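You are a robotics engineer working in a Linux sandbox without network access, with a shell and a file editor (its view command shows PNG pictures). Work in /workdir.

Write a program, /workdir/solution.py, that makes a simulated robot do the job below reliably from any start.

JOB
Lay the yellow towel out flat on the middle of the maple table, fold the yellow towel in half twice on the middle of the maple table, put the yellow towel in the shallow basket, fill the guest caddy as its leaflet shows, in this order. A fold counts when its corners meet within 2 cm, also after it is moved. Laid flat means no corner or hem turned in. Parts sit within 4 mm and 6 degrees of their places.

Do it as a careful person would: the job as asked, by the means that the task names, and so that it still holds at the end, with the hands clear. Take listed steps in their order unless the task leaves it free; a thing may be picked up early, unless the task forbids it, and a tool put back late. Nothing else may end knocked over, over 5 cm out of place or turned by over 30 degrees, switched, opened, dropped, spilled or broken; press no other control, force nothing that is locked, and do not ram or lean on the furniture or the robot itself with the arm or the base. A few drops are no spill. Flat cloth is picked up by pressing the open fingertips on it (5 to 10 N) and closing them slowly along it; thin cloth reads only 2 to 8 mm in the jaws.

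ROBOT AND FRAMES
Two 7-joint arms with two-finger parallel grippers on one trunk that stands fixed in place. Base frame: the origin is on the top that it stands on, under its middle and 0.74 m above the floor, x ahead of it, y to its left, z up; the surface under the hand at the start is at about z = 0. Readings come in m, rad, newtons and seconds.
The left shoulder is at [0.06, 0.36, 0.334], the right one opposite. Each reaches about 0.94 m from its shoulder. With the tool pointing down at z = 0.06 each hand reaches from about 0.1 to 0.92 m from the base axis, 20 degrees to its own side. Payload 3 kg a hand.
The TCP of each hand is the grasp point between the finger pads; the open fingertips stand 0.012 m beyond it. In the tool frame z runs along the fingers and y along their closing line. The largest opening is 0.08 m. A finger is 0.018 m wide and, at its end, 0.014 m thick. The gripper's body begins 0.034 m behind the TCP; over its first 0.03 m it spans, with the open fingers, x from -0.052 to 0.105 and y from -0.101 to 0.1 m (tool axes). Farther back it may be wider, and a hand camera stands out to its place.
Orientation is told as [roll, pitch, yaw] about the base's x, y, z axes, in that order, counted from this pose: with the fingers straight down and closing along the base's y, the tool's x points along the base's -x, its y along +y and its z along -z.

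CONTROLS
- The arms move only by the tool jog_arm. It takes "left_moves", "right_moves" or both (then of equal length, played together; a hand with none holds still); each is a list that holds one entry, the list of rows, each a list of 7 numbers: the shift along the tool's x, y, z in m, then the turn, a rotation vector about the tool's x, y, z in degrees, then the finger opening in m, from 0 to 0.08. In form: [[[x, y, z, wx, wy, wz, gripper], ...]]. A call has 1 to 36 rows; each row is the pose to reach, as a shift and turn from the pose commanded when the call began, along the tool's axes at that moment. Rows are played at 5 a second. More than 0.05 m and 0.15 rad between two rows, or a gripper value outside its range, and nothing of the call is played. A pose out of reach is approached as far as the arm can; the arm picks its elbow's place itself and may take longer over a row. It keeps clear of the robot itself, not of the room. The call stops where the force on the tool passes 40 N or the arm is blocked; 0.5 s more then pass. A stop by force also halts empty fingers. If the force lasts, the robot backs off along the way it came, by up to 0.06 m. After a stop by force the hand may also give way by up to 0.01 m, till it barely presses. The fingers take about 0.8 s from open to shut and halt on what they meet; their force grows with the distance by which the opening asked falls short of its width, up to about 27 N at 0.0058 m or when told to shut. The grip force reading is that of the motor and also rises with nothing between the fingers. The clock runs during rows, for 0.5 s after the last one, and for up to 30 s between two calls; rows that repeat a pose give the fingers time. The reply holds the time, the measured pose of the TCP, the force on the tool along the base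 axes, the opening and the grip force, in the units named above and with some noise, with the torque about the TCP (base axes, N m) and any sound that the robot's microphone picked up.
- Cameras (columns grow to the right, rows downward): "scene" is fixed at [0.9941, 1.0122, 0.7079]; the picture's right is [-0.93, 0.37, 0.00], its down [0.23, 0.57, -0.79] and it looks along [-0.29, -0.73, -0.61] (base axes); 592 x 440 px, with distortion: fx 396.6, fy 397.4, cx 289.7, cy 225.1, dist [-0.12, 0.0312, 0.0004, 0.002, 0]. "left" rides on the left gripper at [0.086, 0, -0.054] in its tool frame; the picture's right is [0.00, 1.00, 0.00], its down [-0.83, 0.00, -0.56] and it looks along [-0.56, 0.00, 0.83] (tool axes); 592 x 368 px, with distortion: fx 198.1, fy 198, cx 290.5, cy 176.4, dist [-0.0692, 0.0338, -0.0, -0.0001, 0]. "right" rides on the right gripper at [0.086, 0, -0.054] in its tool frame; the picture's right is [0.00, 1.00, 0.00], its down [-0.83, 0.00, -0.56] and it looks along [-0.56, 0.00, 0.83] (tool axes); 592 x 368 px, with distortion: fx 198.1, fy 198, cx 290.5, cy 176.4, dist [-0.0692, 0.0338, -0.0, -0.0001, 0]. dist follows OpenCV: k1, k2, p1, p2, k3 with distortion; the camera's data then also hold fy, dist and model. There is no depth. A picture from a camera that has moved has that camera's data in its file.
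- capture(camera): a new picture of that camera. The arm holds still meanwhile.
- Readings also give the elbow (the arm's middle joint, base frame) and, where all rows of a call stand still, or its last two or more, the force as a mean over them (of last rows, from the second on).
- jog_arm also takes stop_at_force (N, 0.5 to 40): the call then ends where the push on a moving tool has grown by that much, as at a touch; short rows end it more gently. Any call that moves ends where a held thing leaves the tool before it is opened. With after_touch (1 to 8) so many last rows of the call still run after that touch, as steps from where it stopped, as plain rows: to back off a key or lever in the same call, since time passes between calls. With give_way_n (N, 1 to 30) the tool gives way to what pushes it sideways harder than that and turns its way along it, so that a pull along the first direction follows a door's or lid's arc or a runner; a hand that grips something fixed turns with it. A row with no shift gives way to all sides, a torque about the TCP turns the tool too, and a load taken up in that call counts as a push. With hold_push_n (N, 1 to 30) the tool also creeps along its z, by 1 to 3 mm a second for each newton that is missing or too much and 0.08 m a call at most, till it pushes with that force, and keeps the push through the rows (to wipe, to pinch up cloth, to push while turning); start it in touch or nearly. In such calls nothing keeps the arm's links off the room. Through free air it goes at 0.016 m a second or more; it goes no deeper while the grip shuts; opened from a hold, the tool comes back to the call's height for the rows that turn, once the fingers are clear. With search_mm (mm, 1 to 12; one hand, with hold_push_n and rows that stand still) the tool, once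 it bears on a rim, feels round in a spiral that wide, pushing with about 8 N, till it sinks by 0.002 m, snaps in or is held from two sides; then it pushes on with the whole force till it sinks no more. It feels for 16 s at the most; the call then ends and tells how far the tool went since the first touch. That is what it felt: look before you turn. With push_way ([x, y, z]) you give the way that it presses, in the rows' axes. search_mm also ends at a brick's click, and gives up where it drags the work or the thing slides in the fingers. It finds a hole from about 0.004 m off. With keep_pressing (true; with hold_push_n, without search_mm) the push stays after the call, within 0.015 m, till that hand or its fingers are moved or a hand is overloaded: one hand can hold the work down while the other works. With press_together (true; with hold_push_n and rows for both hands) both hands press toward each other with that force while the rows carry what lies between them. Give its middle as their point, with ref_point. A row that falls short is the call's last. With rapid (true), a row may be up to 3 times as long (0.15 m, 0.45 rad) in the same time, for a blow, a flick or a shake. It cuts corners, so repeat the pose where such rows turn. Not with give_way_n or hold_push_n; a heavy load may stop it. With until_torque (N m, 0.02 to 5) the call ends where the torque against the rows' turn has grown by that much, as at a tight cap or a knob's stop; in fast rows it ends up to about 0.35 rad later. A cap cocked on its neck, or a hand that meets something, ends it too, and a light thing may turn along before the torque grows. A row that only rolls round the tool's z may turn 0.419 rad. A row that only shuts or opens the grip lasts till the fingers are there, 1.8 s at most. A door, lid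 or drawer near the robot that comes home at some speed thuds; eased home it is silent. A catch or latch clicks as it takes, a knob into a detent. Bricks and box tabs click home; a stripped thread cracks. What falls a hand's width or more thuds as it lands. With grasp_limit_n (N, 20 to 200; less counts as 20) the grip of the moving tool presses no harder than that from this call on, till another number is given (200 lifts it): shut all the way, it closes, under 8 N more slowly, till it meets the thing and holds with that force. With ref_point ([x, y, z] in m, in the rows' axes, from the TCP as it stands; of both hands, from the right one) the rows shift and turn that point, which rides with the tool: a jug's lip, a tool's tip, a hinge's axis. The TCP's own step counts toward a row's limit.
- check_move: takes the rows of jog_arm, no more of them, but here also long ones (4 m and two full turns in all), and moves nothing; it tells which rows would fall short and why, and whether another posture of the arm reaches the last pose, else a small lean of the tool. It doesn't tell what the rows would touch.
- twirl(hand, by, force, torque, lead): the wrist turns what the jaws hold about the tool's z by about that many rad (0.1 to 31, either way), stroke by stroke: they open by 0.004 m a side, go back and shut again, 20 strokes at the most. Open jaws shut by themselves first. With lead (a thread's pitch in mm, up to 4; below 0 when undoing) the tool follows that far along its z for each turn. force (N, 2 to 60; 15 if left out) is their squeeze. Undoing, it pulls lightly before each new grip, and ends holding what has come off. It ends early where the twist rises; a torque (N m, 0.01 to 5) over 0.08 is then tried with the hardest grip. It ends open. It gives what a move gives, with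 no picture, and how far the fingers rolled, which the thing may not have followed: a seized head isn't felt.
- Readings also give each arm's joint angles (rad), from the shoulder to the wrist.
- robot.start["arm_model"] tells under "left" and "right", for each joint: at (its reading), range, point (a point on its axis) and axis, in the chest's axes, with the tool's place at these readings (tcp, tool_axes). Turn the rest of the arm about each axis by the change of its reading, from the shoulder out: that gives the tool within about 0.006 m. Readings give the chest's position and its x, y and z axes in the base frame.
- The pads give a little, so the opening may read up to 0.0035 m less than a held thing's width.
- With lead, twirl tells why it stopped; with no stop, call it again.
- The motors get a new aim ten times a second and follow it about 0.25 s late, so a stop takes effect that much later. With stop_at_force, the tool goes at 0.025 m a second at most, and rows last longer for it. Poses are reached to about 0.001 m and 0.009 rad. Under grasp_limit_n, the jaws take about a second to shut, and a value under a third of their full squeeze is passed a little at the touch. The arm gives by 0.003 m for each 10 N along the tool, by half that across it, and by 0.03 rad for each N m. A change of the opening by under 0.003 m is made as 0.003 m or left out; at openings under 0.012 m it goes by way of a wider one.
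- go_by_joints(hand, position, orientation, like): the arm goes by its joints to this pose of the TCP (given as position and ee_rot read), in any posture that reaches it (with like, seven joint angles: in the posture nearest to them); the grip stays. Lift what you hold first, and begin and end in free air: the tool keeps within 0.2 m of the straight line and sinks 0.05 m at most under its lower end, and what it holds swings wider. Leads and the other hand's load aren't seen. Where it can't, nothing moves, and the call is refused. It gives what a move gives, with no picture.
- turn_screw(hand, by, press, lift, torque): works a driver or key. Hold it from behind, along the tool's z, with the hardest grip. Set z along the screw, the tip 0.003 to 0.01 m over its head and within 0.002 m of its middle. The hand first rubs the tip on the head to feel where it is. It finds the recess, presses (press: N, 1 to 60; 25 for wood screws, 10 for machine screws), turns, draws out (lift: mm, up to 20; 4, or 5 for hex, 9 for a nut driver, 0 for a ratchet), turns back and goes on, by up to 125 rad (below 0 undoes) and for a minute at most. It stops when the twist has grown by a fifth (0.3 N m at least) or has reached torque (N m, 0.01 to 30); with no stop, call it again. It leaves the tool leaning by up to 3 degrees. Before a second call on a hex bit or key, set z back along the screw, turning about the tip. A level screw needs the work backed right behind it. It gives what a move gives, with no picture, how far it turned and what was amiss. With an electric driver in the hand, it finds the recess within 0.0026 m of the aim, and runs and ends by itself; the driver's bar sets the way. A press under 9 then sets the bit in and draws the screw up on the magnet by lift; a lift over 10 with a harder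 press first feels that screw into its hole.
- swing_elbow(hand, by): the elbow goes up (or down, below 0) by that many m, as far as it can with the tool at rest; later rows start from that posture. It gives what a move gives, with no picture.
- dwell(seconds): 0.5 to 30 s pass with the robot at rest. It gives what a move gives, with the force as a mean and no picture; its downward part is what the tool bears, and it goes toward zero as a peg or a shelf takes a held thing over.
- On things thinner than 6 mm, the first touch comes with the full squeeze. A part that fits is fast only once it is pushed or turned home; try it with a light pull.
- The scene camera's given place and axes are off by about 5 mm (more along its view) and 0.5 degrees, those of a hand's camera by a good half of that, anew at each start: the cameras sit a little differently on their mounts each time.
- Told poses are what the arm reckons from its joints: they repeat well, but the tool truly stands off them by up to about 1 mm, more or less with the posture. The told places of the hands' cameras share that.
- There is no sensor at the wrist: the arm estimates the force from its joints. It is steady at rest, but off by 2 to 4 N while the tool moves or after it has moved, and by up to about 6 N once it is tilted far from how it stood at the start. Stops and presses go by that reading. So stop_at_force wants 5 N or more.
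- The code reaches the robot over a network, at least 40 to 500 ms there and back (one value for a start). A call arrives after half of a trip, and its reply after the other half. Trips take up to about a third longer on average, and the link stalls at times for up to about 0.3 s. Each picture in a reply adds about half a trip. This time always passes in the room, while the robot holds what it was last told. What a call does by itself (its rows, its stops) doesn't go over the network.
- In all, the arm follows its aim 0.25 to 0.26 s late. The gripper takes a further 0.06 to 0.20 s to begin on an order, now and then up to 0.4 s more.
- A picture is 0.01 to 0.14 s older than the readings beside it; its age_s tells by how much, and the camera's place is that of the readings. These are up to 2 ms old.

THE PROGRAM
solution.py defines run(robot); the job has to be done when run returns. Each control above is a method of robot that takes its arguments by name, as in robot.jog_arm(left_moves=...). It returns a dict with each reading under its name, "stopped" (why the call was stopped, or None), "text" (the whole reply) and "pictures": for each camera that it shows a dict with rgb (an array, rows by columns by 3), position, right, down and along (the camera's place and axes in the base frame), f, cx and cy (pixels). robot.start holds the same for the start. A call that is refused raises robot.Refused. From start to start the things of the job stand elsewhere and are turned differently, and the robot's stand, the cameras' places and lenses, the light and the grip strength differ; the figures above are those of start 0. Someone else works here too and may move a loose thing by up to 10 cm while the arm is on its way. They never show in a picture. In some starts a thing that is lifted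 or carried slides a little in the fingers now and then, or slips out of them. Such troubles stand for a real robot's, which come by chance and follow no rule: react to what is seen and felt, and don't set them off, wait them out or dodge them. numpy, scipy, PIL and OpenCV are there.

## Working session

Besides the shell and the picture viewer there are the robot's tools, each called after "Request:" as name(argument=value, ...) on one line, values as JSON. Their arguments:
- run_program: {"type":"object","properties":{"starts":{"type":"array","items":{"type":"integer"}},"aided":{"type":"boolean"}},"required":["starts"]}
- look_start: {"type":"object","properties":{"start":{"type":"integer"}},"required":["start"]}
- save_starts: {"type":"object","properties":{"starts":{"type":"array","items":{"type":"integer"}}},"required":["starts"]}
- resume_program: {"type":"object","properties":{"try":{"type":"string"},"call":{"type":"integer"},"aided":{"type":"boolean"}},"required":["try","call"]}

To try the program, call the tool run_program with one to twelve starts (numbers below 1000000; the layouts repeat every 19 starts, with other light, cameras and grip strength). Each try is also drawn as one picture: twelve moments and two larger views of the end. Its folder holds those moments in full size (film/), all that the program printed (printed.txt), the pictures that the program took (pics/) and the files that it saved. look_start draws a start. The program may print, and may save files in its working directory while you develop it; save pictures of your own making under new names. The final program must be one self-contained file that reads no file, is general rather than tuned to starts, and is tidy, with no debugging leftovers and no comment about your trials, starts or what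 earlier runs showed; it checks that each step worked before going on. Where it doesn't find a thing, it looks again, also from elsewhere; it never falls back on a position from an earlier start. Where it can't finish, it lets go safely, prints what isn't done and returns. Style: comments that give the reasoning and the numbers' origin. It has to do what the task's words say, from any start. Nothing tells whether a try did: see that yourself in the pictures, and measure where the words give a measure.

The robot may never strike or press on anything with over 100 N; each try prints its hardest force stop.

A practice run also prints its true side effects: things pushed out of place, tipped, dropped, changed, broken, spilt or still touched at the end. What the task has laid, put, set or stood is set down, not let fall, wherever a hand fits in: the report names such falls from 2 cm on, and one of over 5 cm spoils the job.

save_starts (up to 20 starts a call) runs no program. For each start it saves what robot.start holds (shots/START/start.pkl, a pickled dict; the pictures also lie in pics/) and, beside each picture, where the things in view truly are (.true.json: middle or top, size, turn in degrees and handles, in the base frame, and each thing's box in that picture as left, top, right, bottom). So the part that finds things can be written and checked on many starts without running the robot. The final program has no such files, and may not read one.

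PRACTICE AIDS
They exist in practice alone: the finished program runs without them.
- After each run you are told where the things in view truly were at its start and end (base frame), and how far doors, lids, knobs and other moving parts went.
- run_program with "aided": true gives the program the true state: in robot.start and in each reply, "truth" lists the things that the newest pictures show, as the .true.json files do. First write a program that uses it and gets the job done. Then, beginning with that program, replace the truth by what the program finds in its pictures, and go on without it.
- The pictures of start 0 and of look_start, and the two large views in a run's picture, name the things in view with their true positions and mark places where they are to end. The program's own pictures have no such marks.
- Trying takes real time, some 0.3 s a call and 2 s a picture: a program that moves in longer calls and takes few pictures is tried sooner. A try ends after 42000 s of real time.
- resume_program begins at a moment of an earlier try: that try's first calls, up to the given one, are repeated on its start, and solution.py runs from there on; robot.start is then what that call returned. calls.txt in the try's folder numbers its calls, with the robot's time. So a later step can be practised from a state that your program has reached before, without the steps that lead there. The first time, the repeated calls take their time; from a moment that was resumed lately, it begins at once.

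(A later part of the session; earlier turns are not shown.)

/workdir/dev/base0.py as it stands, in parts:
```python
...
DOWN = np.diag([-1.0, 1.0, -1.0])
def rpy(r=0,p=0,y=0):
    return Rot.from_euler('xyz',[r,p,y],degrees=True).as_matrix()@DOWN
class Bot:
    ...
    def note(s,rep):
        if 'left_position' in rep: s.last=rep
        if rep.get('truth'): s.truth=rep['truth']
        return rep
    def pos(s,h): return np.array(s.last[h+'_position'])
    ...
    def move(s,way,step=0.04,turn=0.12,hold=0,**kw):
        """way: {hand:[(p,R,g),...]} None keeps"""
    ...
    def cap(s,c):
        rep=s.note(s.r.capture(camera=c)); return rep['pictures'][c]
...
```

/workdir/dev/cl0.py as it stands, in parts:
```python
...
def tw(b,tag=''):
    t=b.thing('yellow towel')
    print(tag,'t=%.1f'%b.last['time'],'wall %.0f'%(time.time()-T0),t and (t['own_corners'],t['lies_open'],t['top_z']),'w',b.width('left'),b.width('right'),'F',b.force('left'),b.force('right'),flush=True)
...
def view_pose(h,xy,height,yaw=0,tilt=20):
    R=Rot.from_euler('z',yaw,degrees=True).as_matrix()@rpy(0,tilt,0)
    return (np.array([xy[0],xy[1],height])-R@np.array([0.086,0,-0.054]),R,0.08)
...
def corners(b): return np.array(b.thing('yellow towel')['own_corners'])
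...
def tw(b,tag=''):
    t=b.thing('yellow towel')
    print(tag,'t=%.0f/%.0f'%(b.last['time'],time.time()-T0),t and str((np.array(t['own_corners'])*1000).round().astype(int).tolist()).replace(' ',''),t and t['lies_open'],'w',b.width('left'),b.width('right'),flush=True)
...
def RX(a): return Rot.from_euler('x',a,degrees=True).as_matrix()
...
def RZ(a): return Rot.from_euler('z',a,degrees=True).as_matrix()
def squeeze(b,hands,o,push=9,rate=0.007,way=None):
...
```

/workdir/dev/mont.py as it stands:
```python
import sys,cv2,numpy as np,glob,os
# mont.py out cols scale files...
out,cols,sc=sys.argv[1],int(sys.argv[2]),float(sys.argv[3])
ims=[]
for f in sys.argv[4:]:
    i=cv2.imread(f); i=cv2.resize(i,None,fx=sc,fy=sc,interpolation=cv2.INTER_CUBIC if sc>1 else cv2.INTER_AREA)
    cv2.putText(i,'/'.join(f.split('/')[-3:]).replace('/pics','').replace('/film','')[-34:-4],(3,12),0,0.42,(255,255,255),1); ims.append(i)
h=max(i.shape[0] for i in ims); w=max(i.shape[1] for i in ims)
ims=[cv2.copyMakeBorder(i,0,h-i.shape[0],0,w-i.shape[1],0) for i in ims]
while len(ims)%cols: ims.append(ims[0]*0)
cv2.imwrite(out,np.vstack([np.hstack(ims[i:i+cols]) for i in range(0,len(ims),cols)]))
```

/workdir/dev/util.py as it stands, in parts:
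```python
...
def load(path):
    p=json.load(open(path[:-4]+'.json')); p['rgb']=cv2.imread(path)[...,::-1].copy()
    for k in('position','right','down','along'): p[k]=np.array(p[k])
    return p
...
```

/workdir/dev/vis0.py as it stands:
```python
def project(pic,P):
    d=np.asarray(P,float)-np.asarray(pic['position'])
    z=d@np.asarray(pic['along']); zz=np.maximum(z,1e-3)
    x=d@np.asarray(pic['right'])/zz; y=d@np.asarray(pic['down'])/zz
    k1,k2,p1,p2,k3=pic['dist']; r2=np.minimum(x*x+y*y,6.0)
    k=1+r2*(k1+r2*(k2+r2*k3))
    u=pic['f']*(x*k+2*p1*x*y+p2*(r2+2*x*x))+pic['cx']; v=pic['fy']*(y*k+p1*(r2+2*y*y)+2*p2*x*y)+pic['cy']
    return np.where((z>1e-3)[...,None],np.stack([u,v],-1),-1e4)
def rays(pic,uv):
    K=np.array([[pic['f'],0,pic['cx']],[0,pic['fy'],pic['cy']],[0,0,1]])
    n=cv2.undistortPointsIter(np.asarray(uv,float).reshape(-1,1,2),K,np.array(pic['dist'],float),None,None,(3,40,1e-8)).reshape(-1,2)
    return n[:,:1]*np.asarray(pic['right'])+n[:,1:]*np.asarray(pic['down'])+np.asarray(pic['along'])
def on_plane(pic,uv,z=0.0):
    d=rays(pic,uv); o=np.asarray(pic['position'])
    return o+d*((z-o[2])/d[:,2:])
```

Request:
resume_program(try="030_start11", call=98, aided=true)

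```text
start 11: the program ran to its end; ended at 207 s after 2 calls; force stops 0; side effects: none; picture: runs/031_start11/film.png
truly, at the start (base frame, m): yellow towel middle [0.537, 0.279, 0.022], its own corners [[0.521, 0.218, 0.003], [0.447, 0.337, 0.004], [0.51, 0.342, 0.041], [0.593, 0.185, 0.003]], 29% lying open; middle of the maple table top [0.46, 0.28, 0.0], turned 90.0 degrees; towel basket top [0.489, 0.637, 0.008], turned 93.0 degrees; bamboo guest caddy middle [0.644, -0.125, 0.008], turned 87.0 degrees; mini shampoo middle [0.403, -0.013, 0.043], turned 95.0 degrees; mini lotion middle [0.418, -0.168, 0.043], turned 95.0 degrees; mini body wash middle [0.408, -0.062, 0.043], turned 95.0 degrees; votive candle middle [0.413, -0.115, 0.025], turned 95.0 degrees; round guest dish middle [0.474, -0.02, 0.015], turned 95.0 degrees; guest cup middle [0.486, -0.149, 0.039], turned 95.0 degrees; round guest soap middle [0.482, -0.086, 0.015], turned 95.0 degrees; gray toiletry tray middle [0.447, -0.087, 0.007], turned 95.0 degrees; shallow basket middle [0.489, 0.637, 0.023], turned 93.0 degrees
truly, at the end (base frame, m): yellow towel middle [0.581, 0.24, 0.012], its own corners [[0.648, 0.145, 0.007], [0.636, 0.142, 0.003], [0.641, 0.139, 0.021], [0.65, 0.146, 0.017]], 27% lying open; middle of the maple table top [0.46, 0.28, 0.0], turned 90.0 degrees; towel basket top [0.489, 0.637, 0.008], turned 93.0 degrees; bamboo guest caddy middle [0.644, -0.125, 0.008], turned 87.0 degrees; mini shampoo middle [0.403, -0.013, 0.043], turned 95.0 degrees; mini lotion middle [0.418, -0.168, 0.043], turned 95.0 degrees; mini body wash middle [0.408, -0.062, 0.043], turned 95.0 degrees; votive candle middle [0.413, -0.115, 0.025], turned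 95.0 degrees; round guest dish middle [0.474, -0.02, 0.015], turned 95.0 degrees; guest cup middle [0.486, -0.149, 0.039], turned 95.0 degrees; round guest soap middle [0.482, -0.086, 0.015], turned 95.0 degrees; gray toiletry tray middle [0.447, -0.087, 0.007], turned 95.0 degrees; guest caddy leaflet middle [0.215, 0.01, 0.133], turned 98.0 degrees; shallow basket middle [0.489, 0.637, 0.023], turned 93.0 degrees; red t-shirt middle [0.347, -0.361, 0.036], its own corners (two of the hem, then the upper outer ends) [[0.426, -0.357, 0.005], [0.354, -0.365, 0.005], [0.298, -0.263, 0.005], [0.402, -0.438, 0.005]], the middle of its top edge [0.263, -0.338, 0.009], 20% lying open; small wash tub middle [0.35, -0.352, 0.023], turned 90.0 degrees
 t=201/2 [[648,145,7],[636,142,3],[641,139,21],[650,146,17]] 0.27 w 0.0795 0.0448
short: time: 206.7
left_position: [0.5346, 0.2489, 0.0781]
left_ee_rot: [-0.134, 0.01, 1.426]
left_contact_force: [-0.6, 1.3, 1.1]
left_moment: [-0.29, 0.01, 0.02]
left_grip_width: 0.0707
left_finger_force: 0.0
left_joint angles: [2.859, -0.349, -2.723, 2.487, -0.562, 0.234, 2.073]
left_elbow: [0.2411, 0.3
```

```bash
cd /workdir; python3 - <<'E'
import pickle
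s=pickle.load(open('shots/11/start.pkl','rb'))
print(s.keys())
m=s['arm_model']
for h in m:
    print(h, m[h] if not isinstance(m[h],dict) else '')
    if isinstance(m[h],dict):
        for k,v in m[h].items():
            if isinstance(v,list) and isinstance(v[0],dict):
                for j in v: print('  ',j)
            else: print(k,v)
print(s['text'][:1500])
for k in (0,4,5,7,14,15):
    s=pickle.load(open(f'shots/{k}/start.pkl','rb')); print(k,s['left_position'],s['left_joint angles'],s['right_position'],s['right_joint angles'])
E
cat runs/031_start11/printed.txt
```

```text
dict_keys(['stopped', 'text', 'time', 'left_position', 'left_ee_rot', 'left_contact_force', 'left_moment', 'left_grip_width', 'left_finger_force', 'left_joint angles', 'left_elbow', 'right_position', 'right_ee_rot', 'right_contact_force', 'right_moment', 'right_grip_width', 'right_finger_force', 'right_joint angles', 'right_elbow', 'chest position', 'chest axes', 'pictures', 'arm_model'])
left 
at [-0.02356, -0.16842, 0.01571, 2.40227, 0.00367, 0.90844, -0.0103]
range [[-2.86234, 2.86234], [-1.72788, 1.72788], [-2.86234, 2.86234], [0.10472, 3.03687], [-2.86234, 2.86234], [-0.57596, 3.12414], [-3.64774, 2.07694]]
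point [[0.06, 0.36, 0.0], [0.06, 0.36, 0.0], [0.0071, 0.3588, 0.3116], [0.0884, 0.3594, 0.3254], [0.4418, 0.3627, 0.154], [0.4418, 0.3627, 0.154], [0.5297, 0.3636, 0.047]]
axis [[0.0, 0.0, -1.0], [-0.0236, 0.9997, 0.0], [0.1675, 0.0039, -0.9859], [-0.0081, 1.0, 0.0026], [-0.7881, -0.008, 0.6155], [-0.0104, 0.9999, -0.0003], [0.0007, 0.0003, 1.0]]
slides [False, False, False, False, False, False, False]
tcp [0.5296, 0.3635, -0.053]
tool_axes [[-1.0, 0.0, 0.0007], [0.0, 1.0, -0.0003], [-0.0007, -0.0003, -1.0]]
right 
at [0.37577, 0.50475, 0.03613, 1.5769, -0.02025, 1.06081, 0.41678]
range [[-2.86234, 2.86234], [-1.72788, 1.72788], [-2.86234, 2.86234], [0.10472, 3.03687], [-2.86234, 2.86234], [-0.57596, 3.12414], [-3.64774, 2.07694]]
point [[0.06, -0.36, 0.0], [0.06, -0.36, 0.0], [0.2021, -0.3039, 0.2766], [0.2682, -0.2747, 0.2368], [0.612, -0.1241, 0.1211], [0.612, -0.1241, 0.1211], [0.6924, -0.0885, 0.0141]]
axis [[0.0, 0.0, 1.0], [-0.367, 0.9302, 0.0], [0.4498, 0.1775, 0.8753], [-0.3961, 0.918, 0.0174], [0.7977, 0.3535, -0.4885], [-0.4053, 0.9142, -0.0003], [-0.0003, -0.0004, -1.0]]
slides [False, False, False, False, False, False, False]
tcp [0.6924, -0.0885, -0.0859]
tool_axes [[-1.0, -0.0005, 0.0003], [-0.0005, 1.0, -0.0004], [-0.0003, -0.0004, -1.0]]
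time: 0.0
left_position: [0.5295, 0.3635, 0.281]
left_ee_rot: [0.0, 0.0, 0.0]
left_contact_force: [0.0, 0.0, 0.0]
left_moment: [0.0, 0.0, 0.0]
left_grip_width: 0.0799
left_finger_force: 0.1
left_joint angles: [-0.023, -0.168, 0.016, 2.402, 0.003, 0.908, -0.01]
left_elbow: [0.088, 0.3592, 0.6591]
right_position: [0.6925, -0.0886, 0.248]
right_ee_rot: [0.0, 0.0, 0.0]
right_contact_force: [0.0, 0.0, 0.0]
right_moment: [0.0, 0.0, 0.0]
right_grip_width: 0.0799
right_finger_force: 0.2
right_joint angles: [0.375, 0.504, 0.037, 1.576, -0.021, 1.061, 0.417]
right_elbow: [0.268, -0.2752, 0.5709]
chest position: [-0.0, 0.0001, 0.334]
chest axes: [[1.0, 0.0, 0.0], [0.0, 1.0, 0.0], [0.0, 0.0, 1.0]]
0 [0.4743, 0.2972, 0.3383] [0.098, -0.394, 0.049, 2.466, 0.021, 1.072, 0.131] [0.624, -0.201, 0.2937] [0.175, 0.15, 0.105, 1.981, -0.019, 1.012, 0.29]
4 [0.5419, 0.3503, 0.2866] [0.016, -0.14, 0.003, 2.354, 0.0, 0.927, 0.019] [0.6555, -0.0858, 0.2628] [0.351, 0.387, 0.093, 1.723, -0.04, 1.031, 0.457]
5 [0.5235, 0.4211, 0.2456] [-0.159, -0.119, 0.028, 2.45, 0.005, 0.81, -0.134] [0.5356, -0.0618, 0.309] [0.478, 0.063, 0.084, 2.053, -0.005, 1.026, 0.564]
7 [0.5309, 0.2415, 0.278] [0.131, -0.119, 0.115, 2.354, 0.017, 0.906, 0.234] [0.6261, -0.1258, 0.3422] [0.302, 0.188, 0.098, 1.799, -0.019, 1.154, 0.407]
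14 [0.5509, 0.3845, 0.2382] [-0.056, -0.038, 0.007, 2.379, 0.0, 0.801, -0.051] [0.5989, -0.0836, 0.2723] [0.417, 0.23, 0.061, 1.927, -0.016, 0.984, 0.485]
15 [0.5192, -0.0266, 0.2407] [0.63, 0.253, 0.073, 1.983, -0.023, 0.906, 0.716] [0.4882, -0.4614, 0.2763] [-0.248, -0.251, 0.014, 2.501, 0.005, 0.892, -0.237]
 t=201/2 [[648,145,7],[636,142,3],[641,139,21],[650,146,17]] 0.27 w 0.0795 0.0448
short: time: 206.7
left_position: [0.5346, 0.2489, 0.0781]
left_ee_rot: [-0.134, 0.01, 1.426]
left_contact_force: [-0.6, 1.3, 1.1]
left_moment: [-0.29, 0.01, 0.02]
left_grip_width: 0.0707
left_finger_force: 0.0
left_joint angles: [2.859, -0.349, -2.723, 2.487, -0.562, 0.234, 2.073]
left_elbow: [0.2411, 0.3
```

```bash
cd /workdir; cat > dev/kin0.py <<'E'
class Arm:
    def __init__(s, m, chest):
        s.q0=np.array(m['at']); s.lo,s.hi=np.array(m['range']).T
        s.pt=np.array(m['point'])+chest; s.ax=np.array(m['axis']); s.ax/=np.linalg.norm(s.ax,axis=1)[:,None]
        s.tcp=np.array(m['tcp'])+chest; s.tool=np.array(m['tool_axes']).T
    def fk(s,q):
        R=np.eye(3); t=np.zeros(3); pts=[]; axs=[]
        for Q,p,a in zip(Rot.from_rotvec(s.ax*(q-s.q0)[:,None]).as_matrix(),s.pt,s.ax):
            pts.append(R@p+t); axs.append(R@a); t=t+R@(p-Q@p); R=R@Q
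        return R@s.tcp+t,R@s.tool,np.array(pts),np.array(axs)
    def ik(s,p,R):
        """elbow-up posture"""
        d=p-s.pt[0]; bear=np.arctan2(d[1],d[0]); yaw=np.arctan2(-R[0,1],R[1,1])
        q7=(bear-yaw+0.785+np.pi)%(2*np.pi)-np.pi-0.785
        q=np.array([bear*s.ax[0,2],0.3,0,1.9,0,1.0,np.clip(q7,s.lo[6]+0.1,s.hi[6]-0.1)]); free=[0,1,3,4,5,6]
        for _ in range(40):
            pp,RR,pts,axs=s.fk(q)
            e=np.r_[p-pp,0.3*Rot.from_matrix(R@RR.T).as_rotvec()]
            if np.linalg.norm(e)<3e-4: return q
            J=np.r_[np.cross(axs,pp-pts).T,0.3*axs.T][:,free]
            q[free]+=np.clip(np.linalg.solve(J.T@J+1e-4*np.eye(6),J.T@e),-0.4,0.4); q=np.clip(q,s.lo,s.hi)
        return None
def travel(b,h,p,R):
    if not hasattr(b,'arm'):
        st=b.r.start; b.arm={k:Arm(st['arm_model'][k],np.array(st['chest position'])) for k in('left','right')}
    q=b.arm[h].ik(np.array(p,float),R); t=b.last['time']; q0=b.last[h+'_joint angles']
    rep=b.note(b.r.go_by_joints(hand=h,position=[float(v) for v in p],orientation=[float(v) for v in Rot.from_matrix(R@DOWN).as_euler('xyz')],like=[float(v) for v in q]))
    print('travel %.1fs'%(b.last['time']-t),np.round(q0,2),q.round(2),np.round(b.last[h+'_joint angles'],2),b.pos(h)-p,rep['stopped'])
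E
python3 - <<'E'
import pickle,time
exec(open('/workdir/dev/base0.py').read()); exec(open('/workdir/dev/kin0.py').read())
s=pickle.load(open('/workdir/shots/11/start.pkl','rb'))
for h in('left','right'):
    a=Arm(s['arm_model'][h],np.array(s['chest position']))
    t=time.time(); print(a.ik(np.array([0.53,0.25,0.03]),rpy(0,0,90)),time.time()-t, a.ik(np.array([0.44,0.355,0.018]),rpy(0,-20,0)))
print(Arm(s['arm_model']['left'],np.array(s['chest position'])).fk(np.array([2.859, -0.349, -2.723, 2.487, -0.562, 0.234, 2.073]))[0])
E
sed -i 's/    b.move({.left.:\[(\[x,y,0.15\],Q(0),0.07),/    travel(b,"left",[x,y,0.15],Q(90))\n    b.move({"left":[/' dev/e25.py; head -7 dev/e25.py
cat dev/base0.py dev/vis0.py dev/cl0.py dev/kin0.py dev/e25.py > solution.py
```

```text
None 0.014260292053222656 [ 0.0195  0.485   0.      2.8522  0.0129 -0.5446  0.0074]
[ 0.9142  1.135   0.      1.0549  0.0001  0.9516 -0.6566] 0.0016736984252929688 [ 1.134   1.2783  0.      0.867  -0.4113  0.8866  1.3788]
[0.535  0.2495 0.0784]
def run2(robot):
    b=Bot(robot); tw(b); c=corners(b)[:,:2]
    x=c[:,0].mean()-0.136+0.026; y=c[:,1].mean()+0.104
    Q=lambda a,r=-8: RZ(a)@RX(r)@rpy(0,0,0)
    travel(b,"left",[x,y,0.15],Q(90))
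    b.move({"left":[([x,y,0.07],Q(90),0.07),([x,y,0.035],Q(90),0.07),([x,y,0.028],Q(90),0.07)]},turn=0.14); b.cap('left')
    squeeze(b,('left',),0.07); b.cap('left'); tw(b,'pinch')
```

Request:
resume_program(try="030_start11", call=98, aided=true)

```text
start 11: the program crashed; ended at 201 s after 1 calls; force stops 0; side effects: none; picture: runs/032_start11/film.png
truly, at the start (base frame, m): yellow towel middle [0.537, 0.279, 0.022], its own corners [[0.521, 0.218, 0.003], [0.447, 0.337, 0.004], [0.51, 0.342, 0.041], [0.593, 0.185, 0.003]], 29% lying open; middle of the maple table top [0.46, 0.28, 0.0], turned 90.0 degrees; towel basket top [0.489, 0.637, 0.008], turned 93.0 degrees; bamboo guest caddy middle [0.644, -0.125, 0.008], turned 87.0 degrees; mini shampoo middle [0.403, -0.013, 0.043], turned 95.0 degrees; mini lotion middle [0.418, -0.168, 0.043], turned 95.0 degrees; mini body wash middle [0.408, -0.062, 0.043], turned 95.0 degrees; votive candle middle [0.413, -0.115, 0.025], turned 95.0 degrees; round guest dish middle [0.474, -0.02, 0.015], turned 95.0 degrees; guest cup middle [0.486, -0.149, 0.039], turned 95.0 degrees; round guest soap middle [0.482, -0.086, 0.015], turned 95.0 degrees; gray toiletry tray middle [0.447, -0.087, 0.007], turned 95.0 degrees; shallow basket middle [0.489, 0.637, 0.023], turned 93.0 degrees
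truly, at the end (base frame, m): yellow towel middle [0.581, 0.24, 0.012], its own corners [[0.648, 0.145, 0.007], [0.636, 0.142, 0.003], [0.641, 0.139, 0.021], [0.65, 0.146, 0.017]], 27% lying open; middle of the maple table top [0.46, 0.28, 0.0], turned 90.0 degrees; towel basket top [0.489, 0.637, 0.008], turned 93.0 degrees; bamboo guest caddy middle [0.644, -0.125, 0.008], turned 87.0 degrees; mini shampoo middle [0.403, -0.013, 0.043], turned 95.0 degrees; mini lotion middle [0.418, -0.168, 0.043], turned 95.0 degrees; mini body wash middle [0.408, -0.062, 0.043], turned 95.0 degrees; votive candle middle [0.413, -0.115, 0.025], turned 95.0 degrees; round guest dish middle [0.474, -0.02, 0.015], turned 95.0 degrees; guest cup middle [0.486, -0.149, 0.039], turned 95.0 degrees; round guest soap middle [0.482, -0.086, 0.015], turned 95.0 degrees; gray toiletry tray middle [0.447, -0.087, 0.007], turned 95.0 degrees; guest caddy leaflet middle [0.215, 0.01, 0.133], turned 98.0 degrees; red t-shirt middle [0.347, -0.361, 0.036], its own corners (two of the hem, then the upper outer ends) [[0.426, -0.357, 0.005], [0.354, -0.365, 0.005], [0.298, -0.263, 0.005], [0.402, -0.438, 0.005]], the middle of its top edge [0.263, -0.338, 0.009], 20% lying open; small wash tub middle [0.35, -0.352, 0.023], turned 90.0 degrees
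 t=201/2 [[648,145,7],[636,142,3],[641,139,21],[650,146,17]] 0.27 w 0.0795 0.0448
Traceback (most recent call last):
  File "solution.py", line 259, in run
    try: run2(robot)
         ~~~~^^^^^^^
  File "solution.py", line 311, in run2
    travel(b,"left",[x,y,0.15],Q(90))
    ~~~~~~^^^^^^^^^^^^^^^^^^^^^^^^^^^
  File "solution.py", line 305, in travel
    rep=b.note(b.r.go_by_joints(hand=h,position=[float(v) for v in p],orientation=[float(v) for v in Rot.from_matrix(R@DOWN).as_euler('xyz')],like=[float(v) for v in q]))
                                                                                                                                                                      ^
TypeError: 'NoneType' object is not iterable
```

```bash
cd /workdir; sed -i 's/q7=(bear-yaw+0.785+np.pi)/q7=((yaw-bear)*np.sign(s.ax[6,2])+0.785+np.pi)/; s/q=np.array(\[bear\*s.ax\[0,2\]/q=np.array([bear*np.sign(s.ax[0,2])/' dev/kin0.py
python3 - <<'E'
import pickle,time
exec(open('/workdir/dev/base0.py').read()); exec(open('/workdir/dev/kin0.py').read())
s=pickle.load(open('/workdir/shots/11/start.pkl','rb'))
for h in('left','right'):
    a=Arm(s['arm_model'][h],np.array(s['chest position']))
    for yaw in(-180,-90,0,90): print(h,yaw,a.ik(np.array([0.53,0.2,0.03]),rpy(0,0,yaw)))
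E
cat dev/base0.py dev/vis0.py dev/cl0.py dev/kin0.py dev/e25.py > solution.py
```

```text
left -180 [ 0.3286  0.4663  0.      2.3739 -0.      0.3013 -2.813 ]
left -90 [ 0.3284  0.4664  0.      2.3737 -0.      0.3015 -1.2423]
left 0 [ 0.3283  0.4663  0.      2.3739 -0.      0.3014  0.3283]
left 90 [ 0.3284  0.4662  0.      2.3742 -0.      0.3012  1.8992]
right -180 [ 0.8725  0.978   0.      1.3541  0.0001  0.8095 -2.2691]
right -90 None
right 0 [0.8725 0.9777 0.     1.3548 0.0001 0.8092 0.8725]
right 90 [ 0.8724  0.9778  0.      1.3544  0.0001  0.8094 -0.6984]
```

Request:
resume_program(try="030_start11", call=98, aided=true)

```text
start 11: the program ran to its end; ended at 227 s after 23 calls; force stops 0; side effects: none; picture: runs/033_start11/film.png
truly, at the start (base frame, m): yellow towel middle [0.537, 0.279, 0.022], its own corners [[0.521, 0.218, 0.003], [0.447, 0.337, 0.004], [0.51, 0.342, 0.041], [0.593, 0.185, 0.003]], 29% lying open; middle of the maple table top [0.46, 0.28, 0.0], turned 90.0 degrees; towel basket top [0.489, 0.637, 0.008], turned 93.0 degrees; bamboo guest caddy middle [0.644, -0.125, 0.008], turned 87.0 degrees; mini shampoo middle [0.403, -0.013, 0.043], turned 95.0 degrees; mini lotion middle [0.418, -0.168, 0.043], turned 95.0 degrees; mini body wash middle [0.408, -0.062, 0.043], turned 95.0 degrees; votive candle middle [0.413, -0.115, 0.025], turned 95.0 degrees; round guest dish middle [0.474, -0.02, 0.015], turned 95.0 degrees; guest cup middle [0.486, -0.149, 0.039], turned 95.0 degrees; round guest soap middle [0.482, -0.086, 0.015], turned 95.0 degrees; gray toiletry tray middle [0.447, -0.087, 0.007], turned 95.0 degrees; shallow basket middle [0.489, 0.637, 0.023], turned 93.0 degrees
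truly, at the end (base frame, m): yellow towel middle [0.481, 0.675, 0.022], its own corners [[0.391, 0.603, 0.016], [0.38, 0.61, 0.011], [0.38, 0.621, 0.031], [0.388, 0.604, 0.027]], 24% lying open; middle of the maple table top [0.46, 0.28, 0.0], turned 90.0 degrees; towel basket top [0.489, 0.637, 0.008], turned 93.0 degrees; bamboo guest caddy middle [0.644, -0.125, 0.008], turned 87.0 degrees; mini shampoo middle [0.403, -0.013, 0.043], turned 95.0 degrees; mini lotion middle [0.418, -0.168, 0.043], turned 95.0 degrees; mini body wash middle [0.408, -0.062, 0.043], turned 95.0 degrees; votive candle middle [0.413, -0.115, 0.025], turned 95.0 degrees; round guest dish middle [0.474, -0.02, 0.015], turned 95.0 degrees; guest cup middle [0.486, -0.149, 0.039], turned 95.0 degrees; round guest soap middle [0.482, -0.086, 0.015], turned 95.0 degrees; shallow basket middle [0.489, 0.637, 0.023], turned 93.0 degrees; gray toiletry tray middle [0.447, -0.087, 0.007], turned 95.0 degrees; guest caddy leaflet middle [0.215, 0.01, 0.133], turned 98.0 degrees; small towel tub middle [0.321, 0.912, 0.023], turned 83.0 degrees; red t-shirt middle [0.347, -0.361, 0.036], its own corners (two of the hem, then the upper outer ends) [[0.426, -0.357, 0.005], [0.354, -0.365, 0.005], [0.298, -0.263, 0.005], [0.402, -0.438, 0.005]], the middle of its top edge [0.263, -0.338, 0.009], 20% lying open
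 t=201/2 [[648,145,7],[636,142,3],[641,139,21],[650,146,17]] 0.27 w 0.0795 0.0448
travel 4.7s [ 2.44 -0.68 -1.92  2.19 -1.04  1.21 -0.42] [ 0.23  0.1   0.    2.54 -0.09  0.37  1.88] [ 0.24  0.1  -0.01  2.54 -0.09  0.36  1.88] [ 0.0001 -0.0002 -0.0002] None
  closed 5.4s [ 0.0242 11.5     0.0111]
pinch t=212/113 [[635,147,7],[623,143,3],[626,143,21],[636,148,17]] 0.23 w 0.0111 0.0448
hang t=215/157 [[579,151,28],[533,177,8],[615,143,66],[594,148,41]] 0.12 w 0.0089 0.0448
turned t=219/221 [[400,471,7],[385,496,3],[394,445,43],[400,456,20]] 0.12 w 0.0089 0.0448
rim t=222/280 [[388,548,17],[378,556,11],[377,566,30],[385,548,27]] 0.19 w 0.0089 0.0448
in t=224/332 [[393,604,16],[382,610,11],[382,621,31],[391,604,28]] 0.21 w 0.0089 0.0448
end t=227/367 [[391,603,16],[380,610,11],[380,621,31],[388,604,27]] 0.24 w 0.0795 0.0448
```

```bash
cd /workdir; ls runs/033_start11/pics/*.png; python3 dev/mont.py v/a.png 3 1 $(ls runs/033_start11/pics/*.png | tail -n +2 | head -15)
```

```text
runs/033_start11/pics/131_scene.png
runs/033_start11/pics/132_scene.png
runs/033_start11/pics/135_left.png
runs/033_start11/pics/138_left.png
runs/033_start11/pics/139_scene.png
runs/033_start11/pics/141_left.png
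runs/033_start11/pics/142_right.png
runs/033_start11/pics/143_scene.png
runs/033_start11/pics/145_left.png
runs/033_start11/pics/146_scene.png
runs/033_start11/pics/148_left.png
runs/033_start11/pics/149_scene.png
runs/033_start11/pics/151_left.png
runs/033_start11/pics/152_scene.png
runs/033_start11/pics/154_left.png
runs/033_start11/pics/155_scene.png
```

View /workdir/v/a.png

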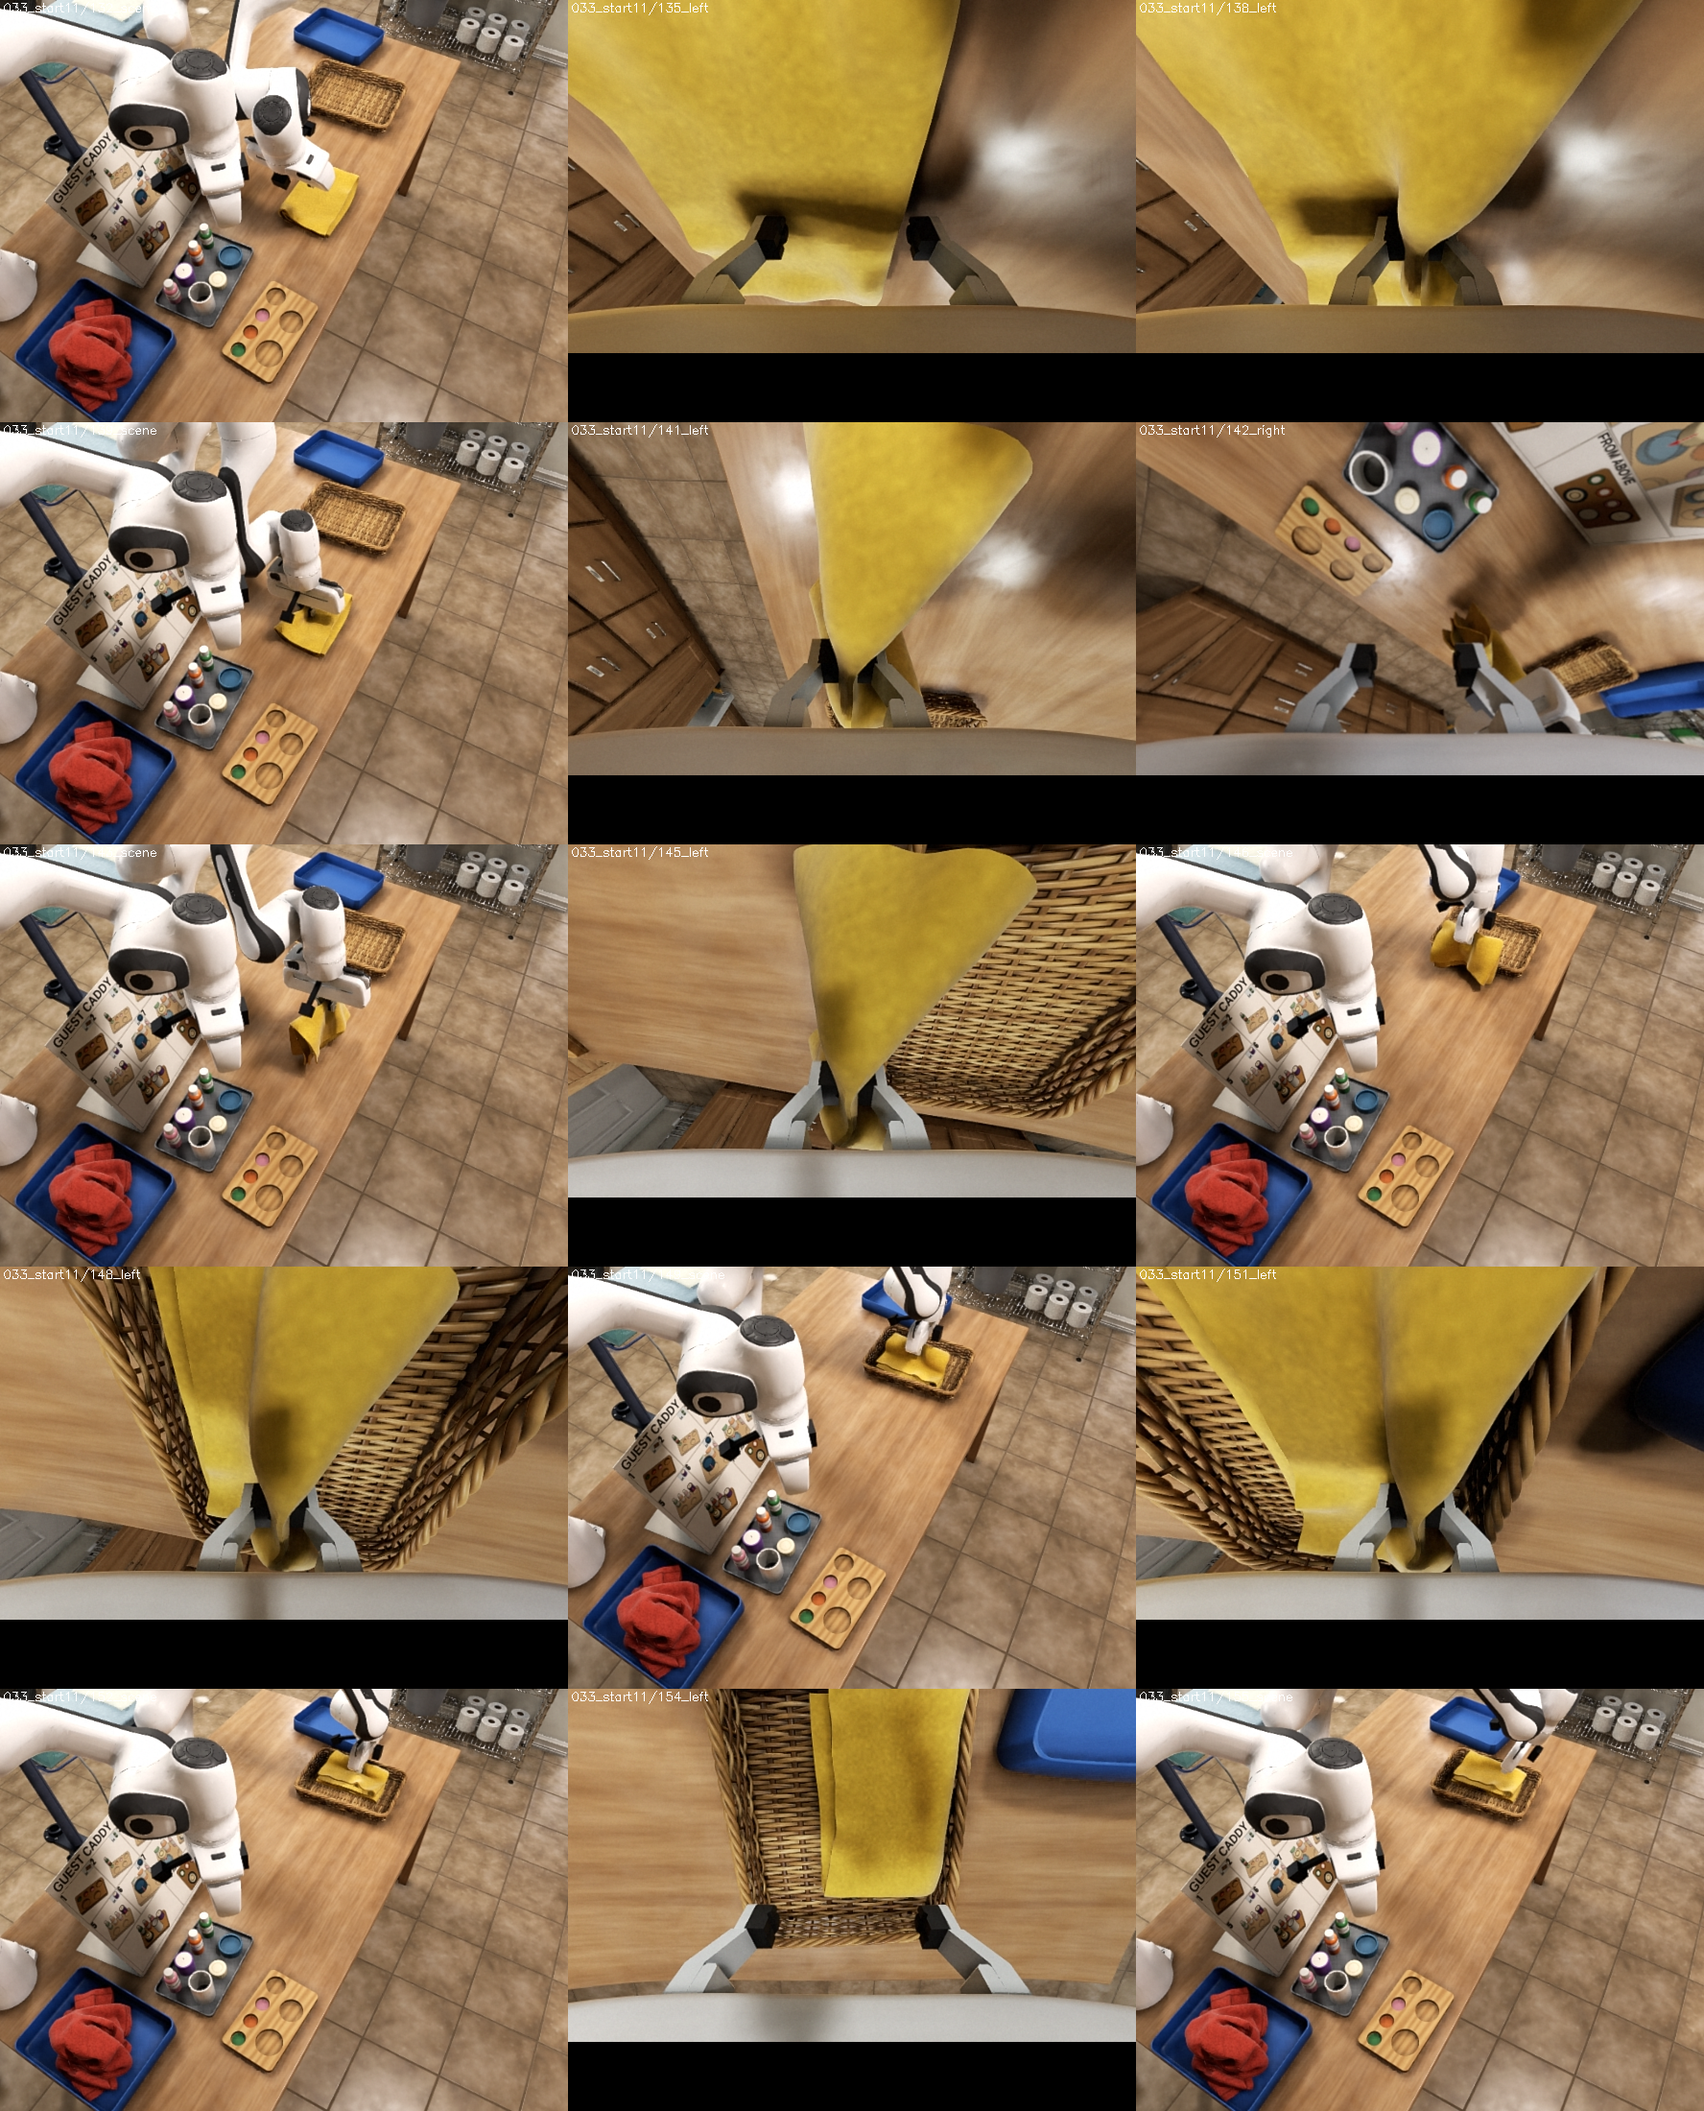

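```bash
cd /workdir; cat runs/019_start11/printed.txt | cut -c1-130; cat > dev/e26.py <<'E'
def run2(robot):
    b=Bot(robot); tw(b); c=corners(b)[:,:2]
    x=c[:,0].mean()-0.136+0.026; y=c[:,1].mean()+0.104
    Q=lambda a,r=-8: RZ(a)@RX(r)@rpy(0,0,0)
    travel(b,"left",[x,y,0.15],Q(90))
    b.move({"left":[([x,y,0.07],Q(90),0.07),([x,y,0.035],Q(90),0.07),([x,y,0.028],Q(90),0.07)]},turn=0.14)
    squeeze(b,('left',),0.07); tw(b,'pinch')
    xb,yb=0.489,0.637
    way=[([x,y,0.042],None,None)]
    for k in range(1,7):
        a=90-87*k/6; t=np.radians(a+90); way.append(([x+0.04-(x+0.04-xb)*k/6+0.04*np.cos(t),y+0.05*k/6+0.04*np.sin(t),0.042],Q(a),None))
    b.move({'left':way},step=0.025,turn=0.14); b.cap('left'); tw(b,'turned')
    b.move({'left':[([xb,yb-0.19,0.045],None,None),([xb,yb-0.15,0.088],None,None),([xb,yb-0.06,0.088],None,None)]},step=0.025); b.cap('left'); tw(b,'rim')
    b.move({'left':[([xb,yb+0.03,0.08],None,None),([xb,yb+0.06,0.06],None,None),([xb,yb+0.07,0.04],None,None)]},step=0.02); b.cap('left'); tw(b,'in')
    b.move({'left':[([xb,yb+0.06,0.04],None,0.045),([xb,yb+0.06,0.11],None,0.045),view_pose('left',[xb,yb],0.22)]},turn=0.14); b.cap('left'); tw(b,'end')
E
cat dev/base0.py dev/vis0.py dev/cl0.py dev/kin0.py dev/e26.py > solution.py
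```

```text
 t=216/8 [[544,228,3],[555,218,5],[579,225,10],[546,246,3]] 0.28 w 0.0795 0.0799
0.43719240774179224
stopped stopped in row 9 (left hand): the held thing left the tool; the commanded pose is now the measured one
  closed 5.3s [0.023  9.1    0.0096]
pinch t=224/77 [[545,247,3],[556,237,5],[578,245,10],[547,265,3]] 0.24 w 0.0096 0.0799
rim t=227/112 [[544,431,3],[555,427,8],[577,436,13],[546,449,3]] 0.21 w 0.0096 0.0799
rim2 t=229/130 [[552,533,44],[560,527,58],[576,530,65],[557,536,34]] 0.2 w 0.0096 0.0799
in t=231/158 [[554,553,16],[563,546,21],[577,549,28],[559,555,11]] 0.24 w 0.0096 0.0799
end t=233/179 [[554,552,16],[563,545,21],[578,548,28],[559,554,11]] 0.25 w 0.0799 0.0799
```

Request:
resume_program(try="030_start11", call=98, aided=true)

```text
start 11: the program ran to its end; ended at 224 s after 17 calls; force stops 0; side effects: none; picture: runs/034_start11/film.png
truly, at the start (base frame, m): yellow towel middle [0.537, 0.279, 0.022], its own corners [[0.521, 0.218, 0.003], [0.447, 0.337, 0.004], [0.51, 0.342, 0.041], [0.593, 0.185, 0.003]], 29% lying open; middle of the maple table top [0.46, 0.28, 0.0], turned 90.0 degrees; towel basket top [0.489, 0.637, 0.008], turned 93.0 degrees; bamboo guest caddy middle [0.644, -0.125, 0.008], turned 87.0 degrees; mini shampoo middle [0.403, -0.013, 0.043], turned 95.0 degrees; mini lotion middle [0.418, -0.168, 0.043], turned 95.0 degrees; mini body wash middle [0.408, -0.062, 0.043], turned 95.0 degrees; votive candle middle [0.413, -0.115, 0.025], turned 95.0 degrees; round guest dish middle [0.474, -0.02, 0.015], turned 95.0 degrees; guest cup middle [0.486, -0.149, 0.039], turned 95.0 degrees; round guest soap middle [0.482, -0.086, 0.015], turned 95.0 degrees; gray toiletry tray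 middle [0.447, -0.087, 0.007], turned 95.0 degrees; shallow basket middle [0.489, 0.637, 0.023], turned 93.0 degrees
truly, at the end (base frame, m): yellow towel middle [0.482, 0.675, 0.022], its own corners [[0.392, 0.604, 0.016], [0.383, 0.609, 0.011], [0.38, 0.625, 0.03], [0.389, 0.606, 0.027]], 25% lying open; middle of the maple table top [0.46, 0.28, 0.0], turned 90.0 degrees; towel basket top [0.489, 0.637, 0.008], turned 93.0 degrees; bamboo guest caddy middle [0.644, -0.125, 0.008], turned 87.0 degrees; mini shampoo middle [0.403, -0.013, 0.043], turned 95.0 degrees; mini lotion middle [0.418, -0.168, 0.043], turned 95.0 degrees; mini body wash middle [0.408, -0.062, 0.043], turned 95.0 degrees; votive candle middle [0.413, -0.115, 0.025], turned 95.0 degrees; round guest dish middle [0.474, -0.02, 0.015], turned 95.0 degrees; guest cup middle [0.486, -0.149, 0.039], turned 95.0 degrees; round guest soap middle [0.482, -0.086, 0.015], turned 95.0 degrees; shallow basket middle [0.489, 0.637, 0.023], turned 93.0 degrees; gray toiletry tray middle [0.447, -0.087, 0.007], turned 95.0 degrees; guest caddy leaflet middle [0.215, 0.01, 0.133], turned 98.0 degrees; small towel tub middle [0.321, 0.912, 0.023], turned 83.0 degrees; red t-shirt middle [0.347, -0.361, 0.036], its own corners (two of the hem, then the upper outer ends) [[0.426, -0.357, 0.005], [0.354, -0.365, 0.005], [0.298, -0.263, 0.005], [0.402, -0.438, 0.005]], the middle of its top edge [0.263, -0.338, 0.009], 20% lying open
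 t=201/2 [[648,145,7],[636,142,3],[641,139,21],[650,146,17]] 0.27 w 0.0795 0.0448
travel 4.7s [ 2.44 -0.68 -1.92  2.19 -1.04  1.21 -0.42] [ 0.23  0.1   0.    2.54 -0.09  0.37  1.88] [ 0.34  0.1  -0.1   2.54 -0.06  0.37  1.87] [ 0.0002  0.0006 -0.0003] None
  closed 4.4s [ 0.0234 11.3     0.0118]
pinch t=212/71 [[636,148,7],[624,145,3],[628,145,21],[638,149,17]] 0.24 w 0.0118 0.0448
turned t=215/131 [[402,232,7],[397,244,3],[397,241,21],[404,231,17]] 0.22 w 0.0092 0.0448
rim t=218/185 [[397,484,39],[386,488,30],[383,501,67],[393,482,56]] 0.2 w 0.0092 0.0448
in t=221/241 [[393,605,16],[384,609,11],[382,625,30],[390,606,27]] 0.22 w 0.0096 0.0448
end t=224/272 [[392,604,16],[383,609,11],[380,625,30],[389,606,27]] 0.25 w 0.0799 0.0448
```

```bash
cd /workdir; tail -25 runs/033_start11/calls.txt | tr '\n' ';'; cat > dev/e27.py <<'E'
def run2(robot):
    b=Bot(robot)
    Q=lambda a,r=-8: RZ(a)@RX(r)@rpy(0,0,0)
    xb,yb=0.489,0.637
    b.move({'left':[(b.pos('left')+[0,0,0.05],None,None),([xb,yb-0.15,0.21],Q(3),None),([xb,yb-0.05,0.21],Q(3),None),([xb,yb-0.045,0.18],Q(3),None)]},step=0.03,turn=0.14,hold=2); b.cap('right'); tw(b,'over')
    b.move({'left':[([xb,yb-0.035,0.15],None,None),([xb,yb+0.0,0.12],None,None)]},step=0.015); b.cap('left'); tw(b,'touch')
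    b.move({'left':[([xb,yb+0.045,0.075],None,None),([xb,yb+0.07,0.04],None,None)]},step=0.02); b.cap('left'); tw(b,'in')
    b.move({'left':[([xb,yb+0.06,0.04],None,0.045),([xb,yb+0.06,0.11],None,0.045),view_pose('left',[xb,yb],0.22)]},turn=0.14); b.cap('left'); tw(b,'end')
E
cat dev/base0.py dev/vis0.py dev/cl0.py dev/kin0.py dev/e27.py > solution.py
```

```text
97 200.8 s capture;98 201.0 s capture;99 201.2 s capture;100 205.7 s go_by_joints;101 207.1 s jog_arm;102 207.3 s capture;103 212.5 s jog_arm;104 212.6 s capture;105 212.8 s capture;106 215.2 s jog_arm;107 215.3 s capture;108 215.5 s capture;109 215.7 s capture;110 219.4 s jog_arm;111 219.6 s capture;112 219.8 s capture;113 222.2 s jog_arm;114 222.3 s capture;115 222.5 s capture;116 224.4 s jog_arm;117 224.5 s capture;118 224.7 s capture;119 226.7 s jog_arm;120 226.8 s capture;121 227.0 s capture;
```

Request:
resume_program(try="033_start11", call=109, aided=true)

```text
start 11: the program ran to its end; ended at 228 s after 12 calls; force stops 0; side effects: none; picture: runs/035_start11/film.png
truly, at the start (base frame, m): yellow towel middle [0.537, 0.279, 0.022], its own corners [[0.521, 0.218, 0.003], [0.447, 0.337, 0.004], [0.51, 0.342, 0.041], [0.593, 0.185, 0.003]], 29% lying open; middle of the maple table top [0.46, 0.28, 0.0], turned 90.0 degrees; towel basket top [0.489, 0.637, 0.008], turned 93.0 degrees; bamboo guest caddy middle [0.644, -0.125, 0.008], turned 87.0 degrees; mini shampoo middle [0.403, -0.013, 0.043], turned 95.0 degrees; mini lotion middle [0.418, -0.168, 0.043], turned 95.0 degrees; mini body wash middle [0.408, -0.062, 0.043], turned 95.0 degrees; votive candle middle [0.413, -0.115, 0.025], turned 95.0 degrees; round guest dish middle [0.474, -0.02, 0.015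], turned 95.0 degrees; guest cup middle [0.486, -0.149, 0.039], turned 95.0 degrees; round guest soap middle [0.482, -0.086, 0.015], turned 95.0 degrees; gray toiletry tray middle [0.447, -0.087, 0.007], turned 95.0 degrees; shallow basket middle [0.489, 0.637, 0.023], turned 93.0 degrees
truly, at the end (base frame, m): yellow towel middle [0.481, 0.677, 0.023], its own corners [[0.395, 0.605, 0.012], [0.385, 0.624, 0.011], [0.387, 0.613, 0.03], [0.395, 0.596, 0.024]], 24% lying open; middle of the maple table top [0.46, 0.28, 0.0], turned 90.0 degrees; towel basket top [0.489, 0.637, 0.008], turned 93.0 degrees; bamboo guest caddy middle [0.644, -0.125, 0.008], turned 87.0 degrees; mini shampoo middle [0.403, -0.013, 0.043], turned 95.0 degrees; mini lotion middle [0.418, -0.168, 0.043], turned 95.0 degrees; mini body wash middle [0.408, -0.062, 0.043], turned 95.0 degrees; votive candle middle [0.413, -0.115, 0.025], turned 95.0 degrees; round guest dish middle [0.474, -0.02, 0.015], turned 95.0 degrees; guest cup middle [0.486, -0.149, 0.039], turned 95.0 degrees; round guest soap middle [0.482, -0.086, 0.015], turned 95.0 degrees; shallow basket middle [0.489, 0.637, 0.023], turned 93.0 degrees; gray toiletry tray middle [0.447, -0.087, 0.007], turned 95.0 degrees; guest caddy leaflet middle [0.215, 0.01, 0.133], turned 98.0 degrees; small towel tub middle [0.321, 0.912, 0.023], turned 83.0 degrees; red t-shirt middle [0.347, -0.361, 0.036], its own corners (two of the hem, then the upper outer ends) [[0.426, -0.357, 0.005], [0.354, -0.365, 0.005], [0.298, -0.263, 0.005], [0.402, -0.438, 0.005]], the middle of its top edge [0.263, -0.338, 0.009], 20% lying open
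over t=221/77 [[399,572,52],[396,622,40],[393,542,88],[399,556,64]] 0.12 w 0.0089 0.0448
touch t=223/119 [[397,596,11],[384,619,12],[392,581,33],[401,586,11]] 0.13 w 0.0089 0.0448
in t=226/161 [[395,605,12],[385,624,11],[388,613,30],[397,596,25]] 0.22 w 0.0089 0.0448
end t=228/187 [[395,605,12],[385,624,11],[387,613,30],[395,596,24]] 0.24 w 0.0795 0.0448
```

```bash
cd /workdir; cat > dev/e27.py <<'E'
def run2(robot):
    b=Bot(robot)
    Q=lambda a,r=-8: RZ(a)@RX(r)@rpy(0,0,0)
    xb,yb=0.489,0.637
    b.move({'left':[([xb,yb-0.19,0.16],Q(3),None),([xb,yb-0.13,0.15],Q(3),None),([xb,yb-0.07,0.14],Q(3),None)]},step=0.03,turn=0.14); tw(b,'over')
    b.move({'left':[([xb,yb-0.02,0.115],None,None)]},step=0.015); b.cap('left'); tw(b,'touch')
    b.move({'left':[([xb,yb+0.035,0.075],None,None),([xb,yb+0.06,0.04],None,None)]},step=0.02); b.cap('left'); tw(b,'in')
    b.move({'left':[([xb,yb+0.055,0.04],None,0.045),([xb,yb+0.055,0.11],None,0.045),view_pose('left',[xb-0.1,yb-0.03],0.16)]},turn=0.14); b.cap('left'); tw(b,'end')
E
cat dev/base0.py dev/vis0.py dev/cl0.py dev/kin0.py dev/e27.py > solution.py
```

```text
(no output)
```

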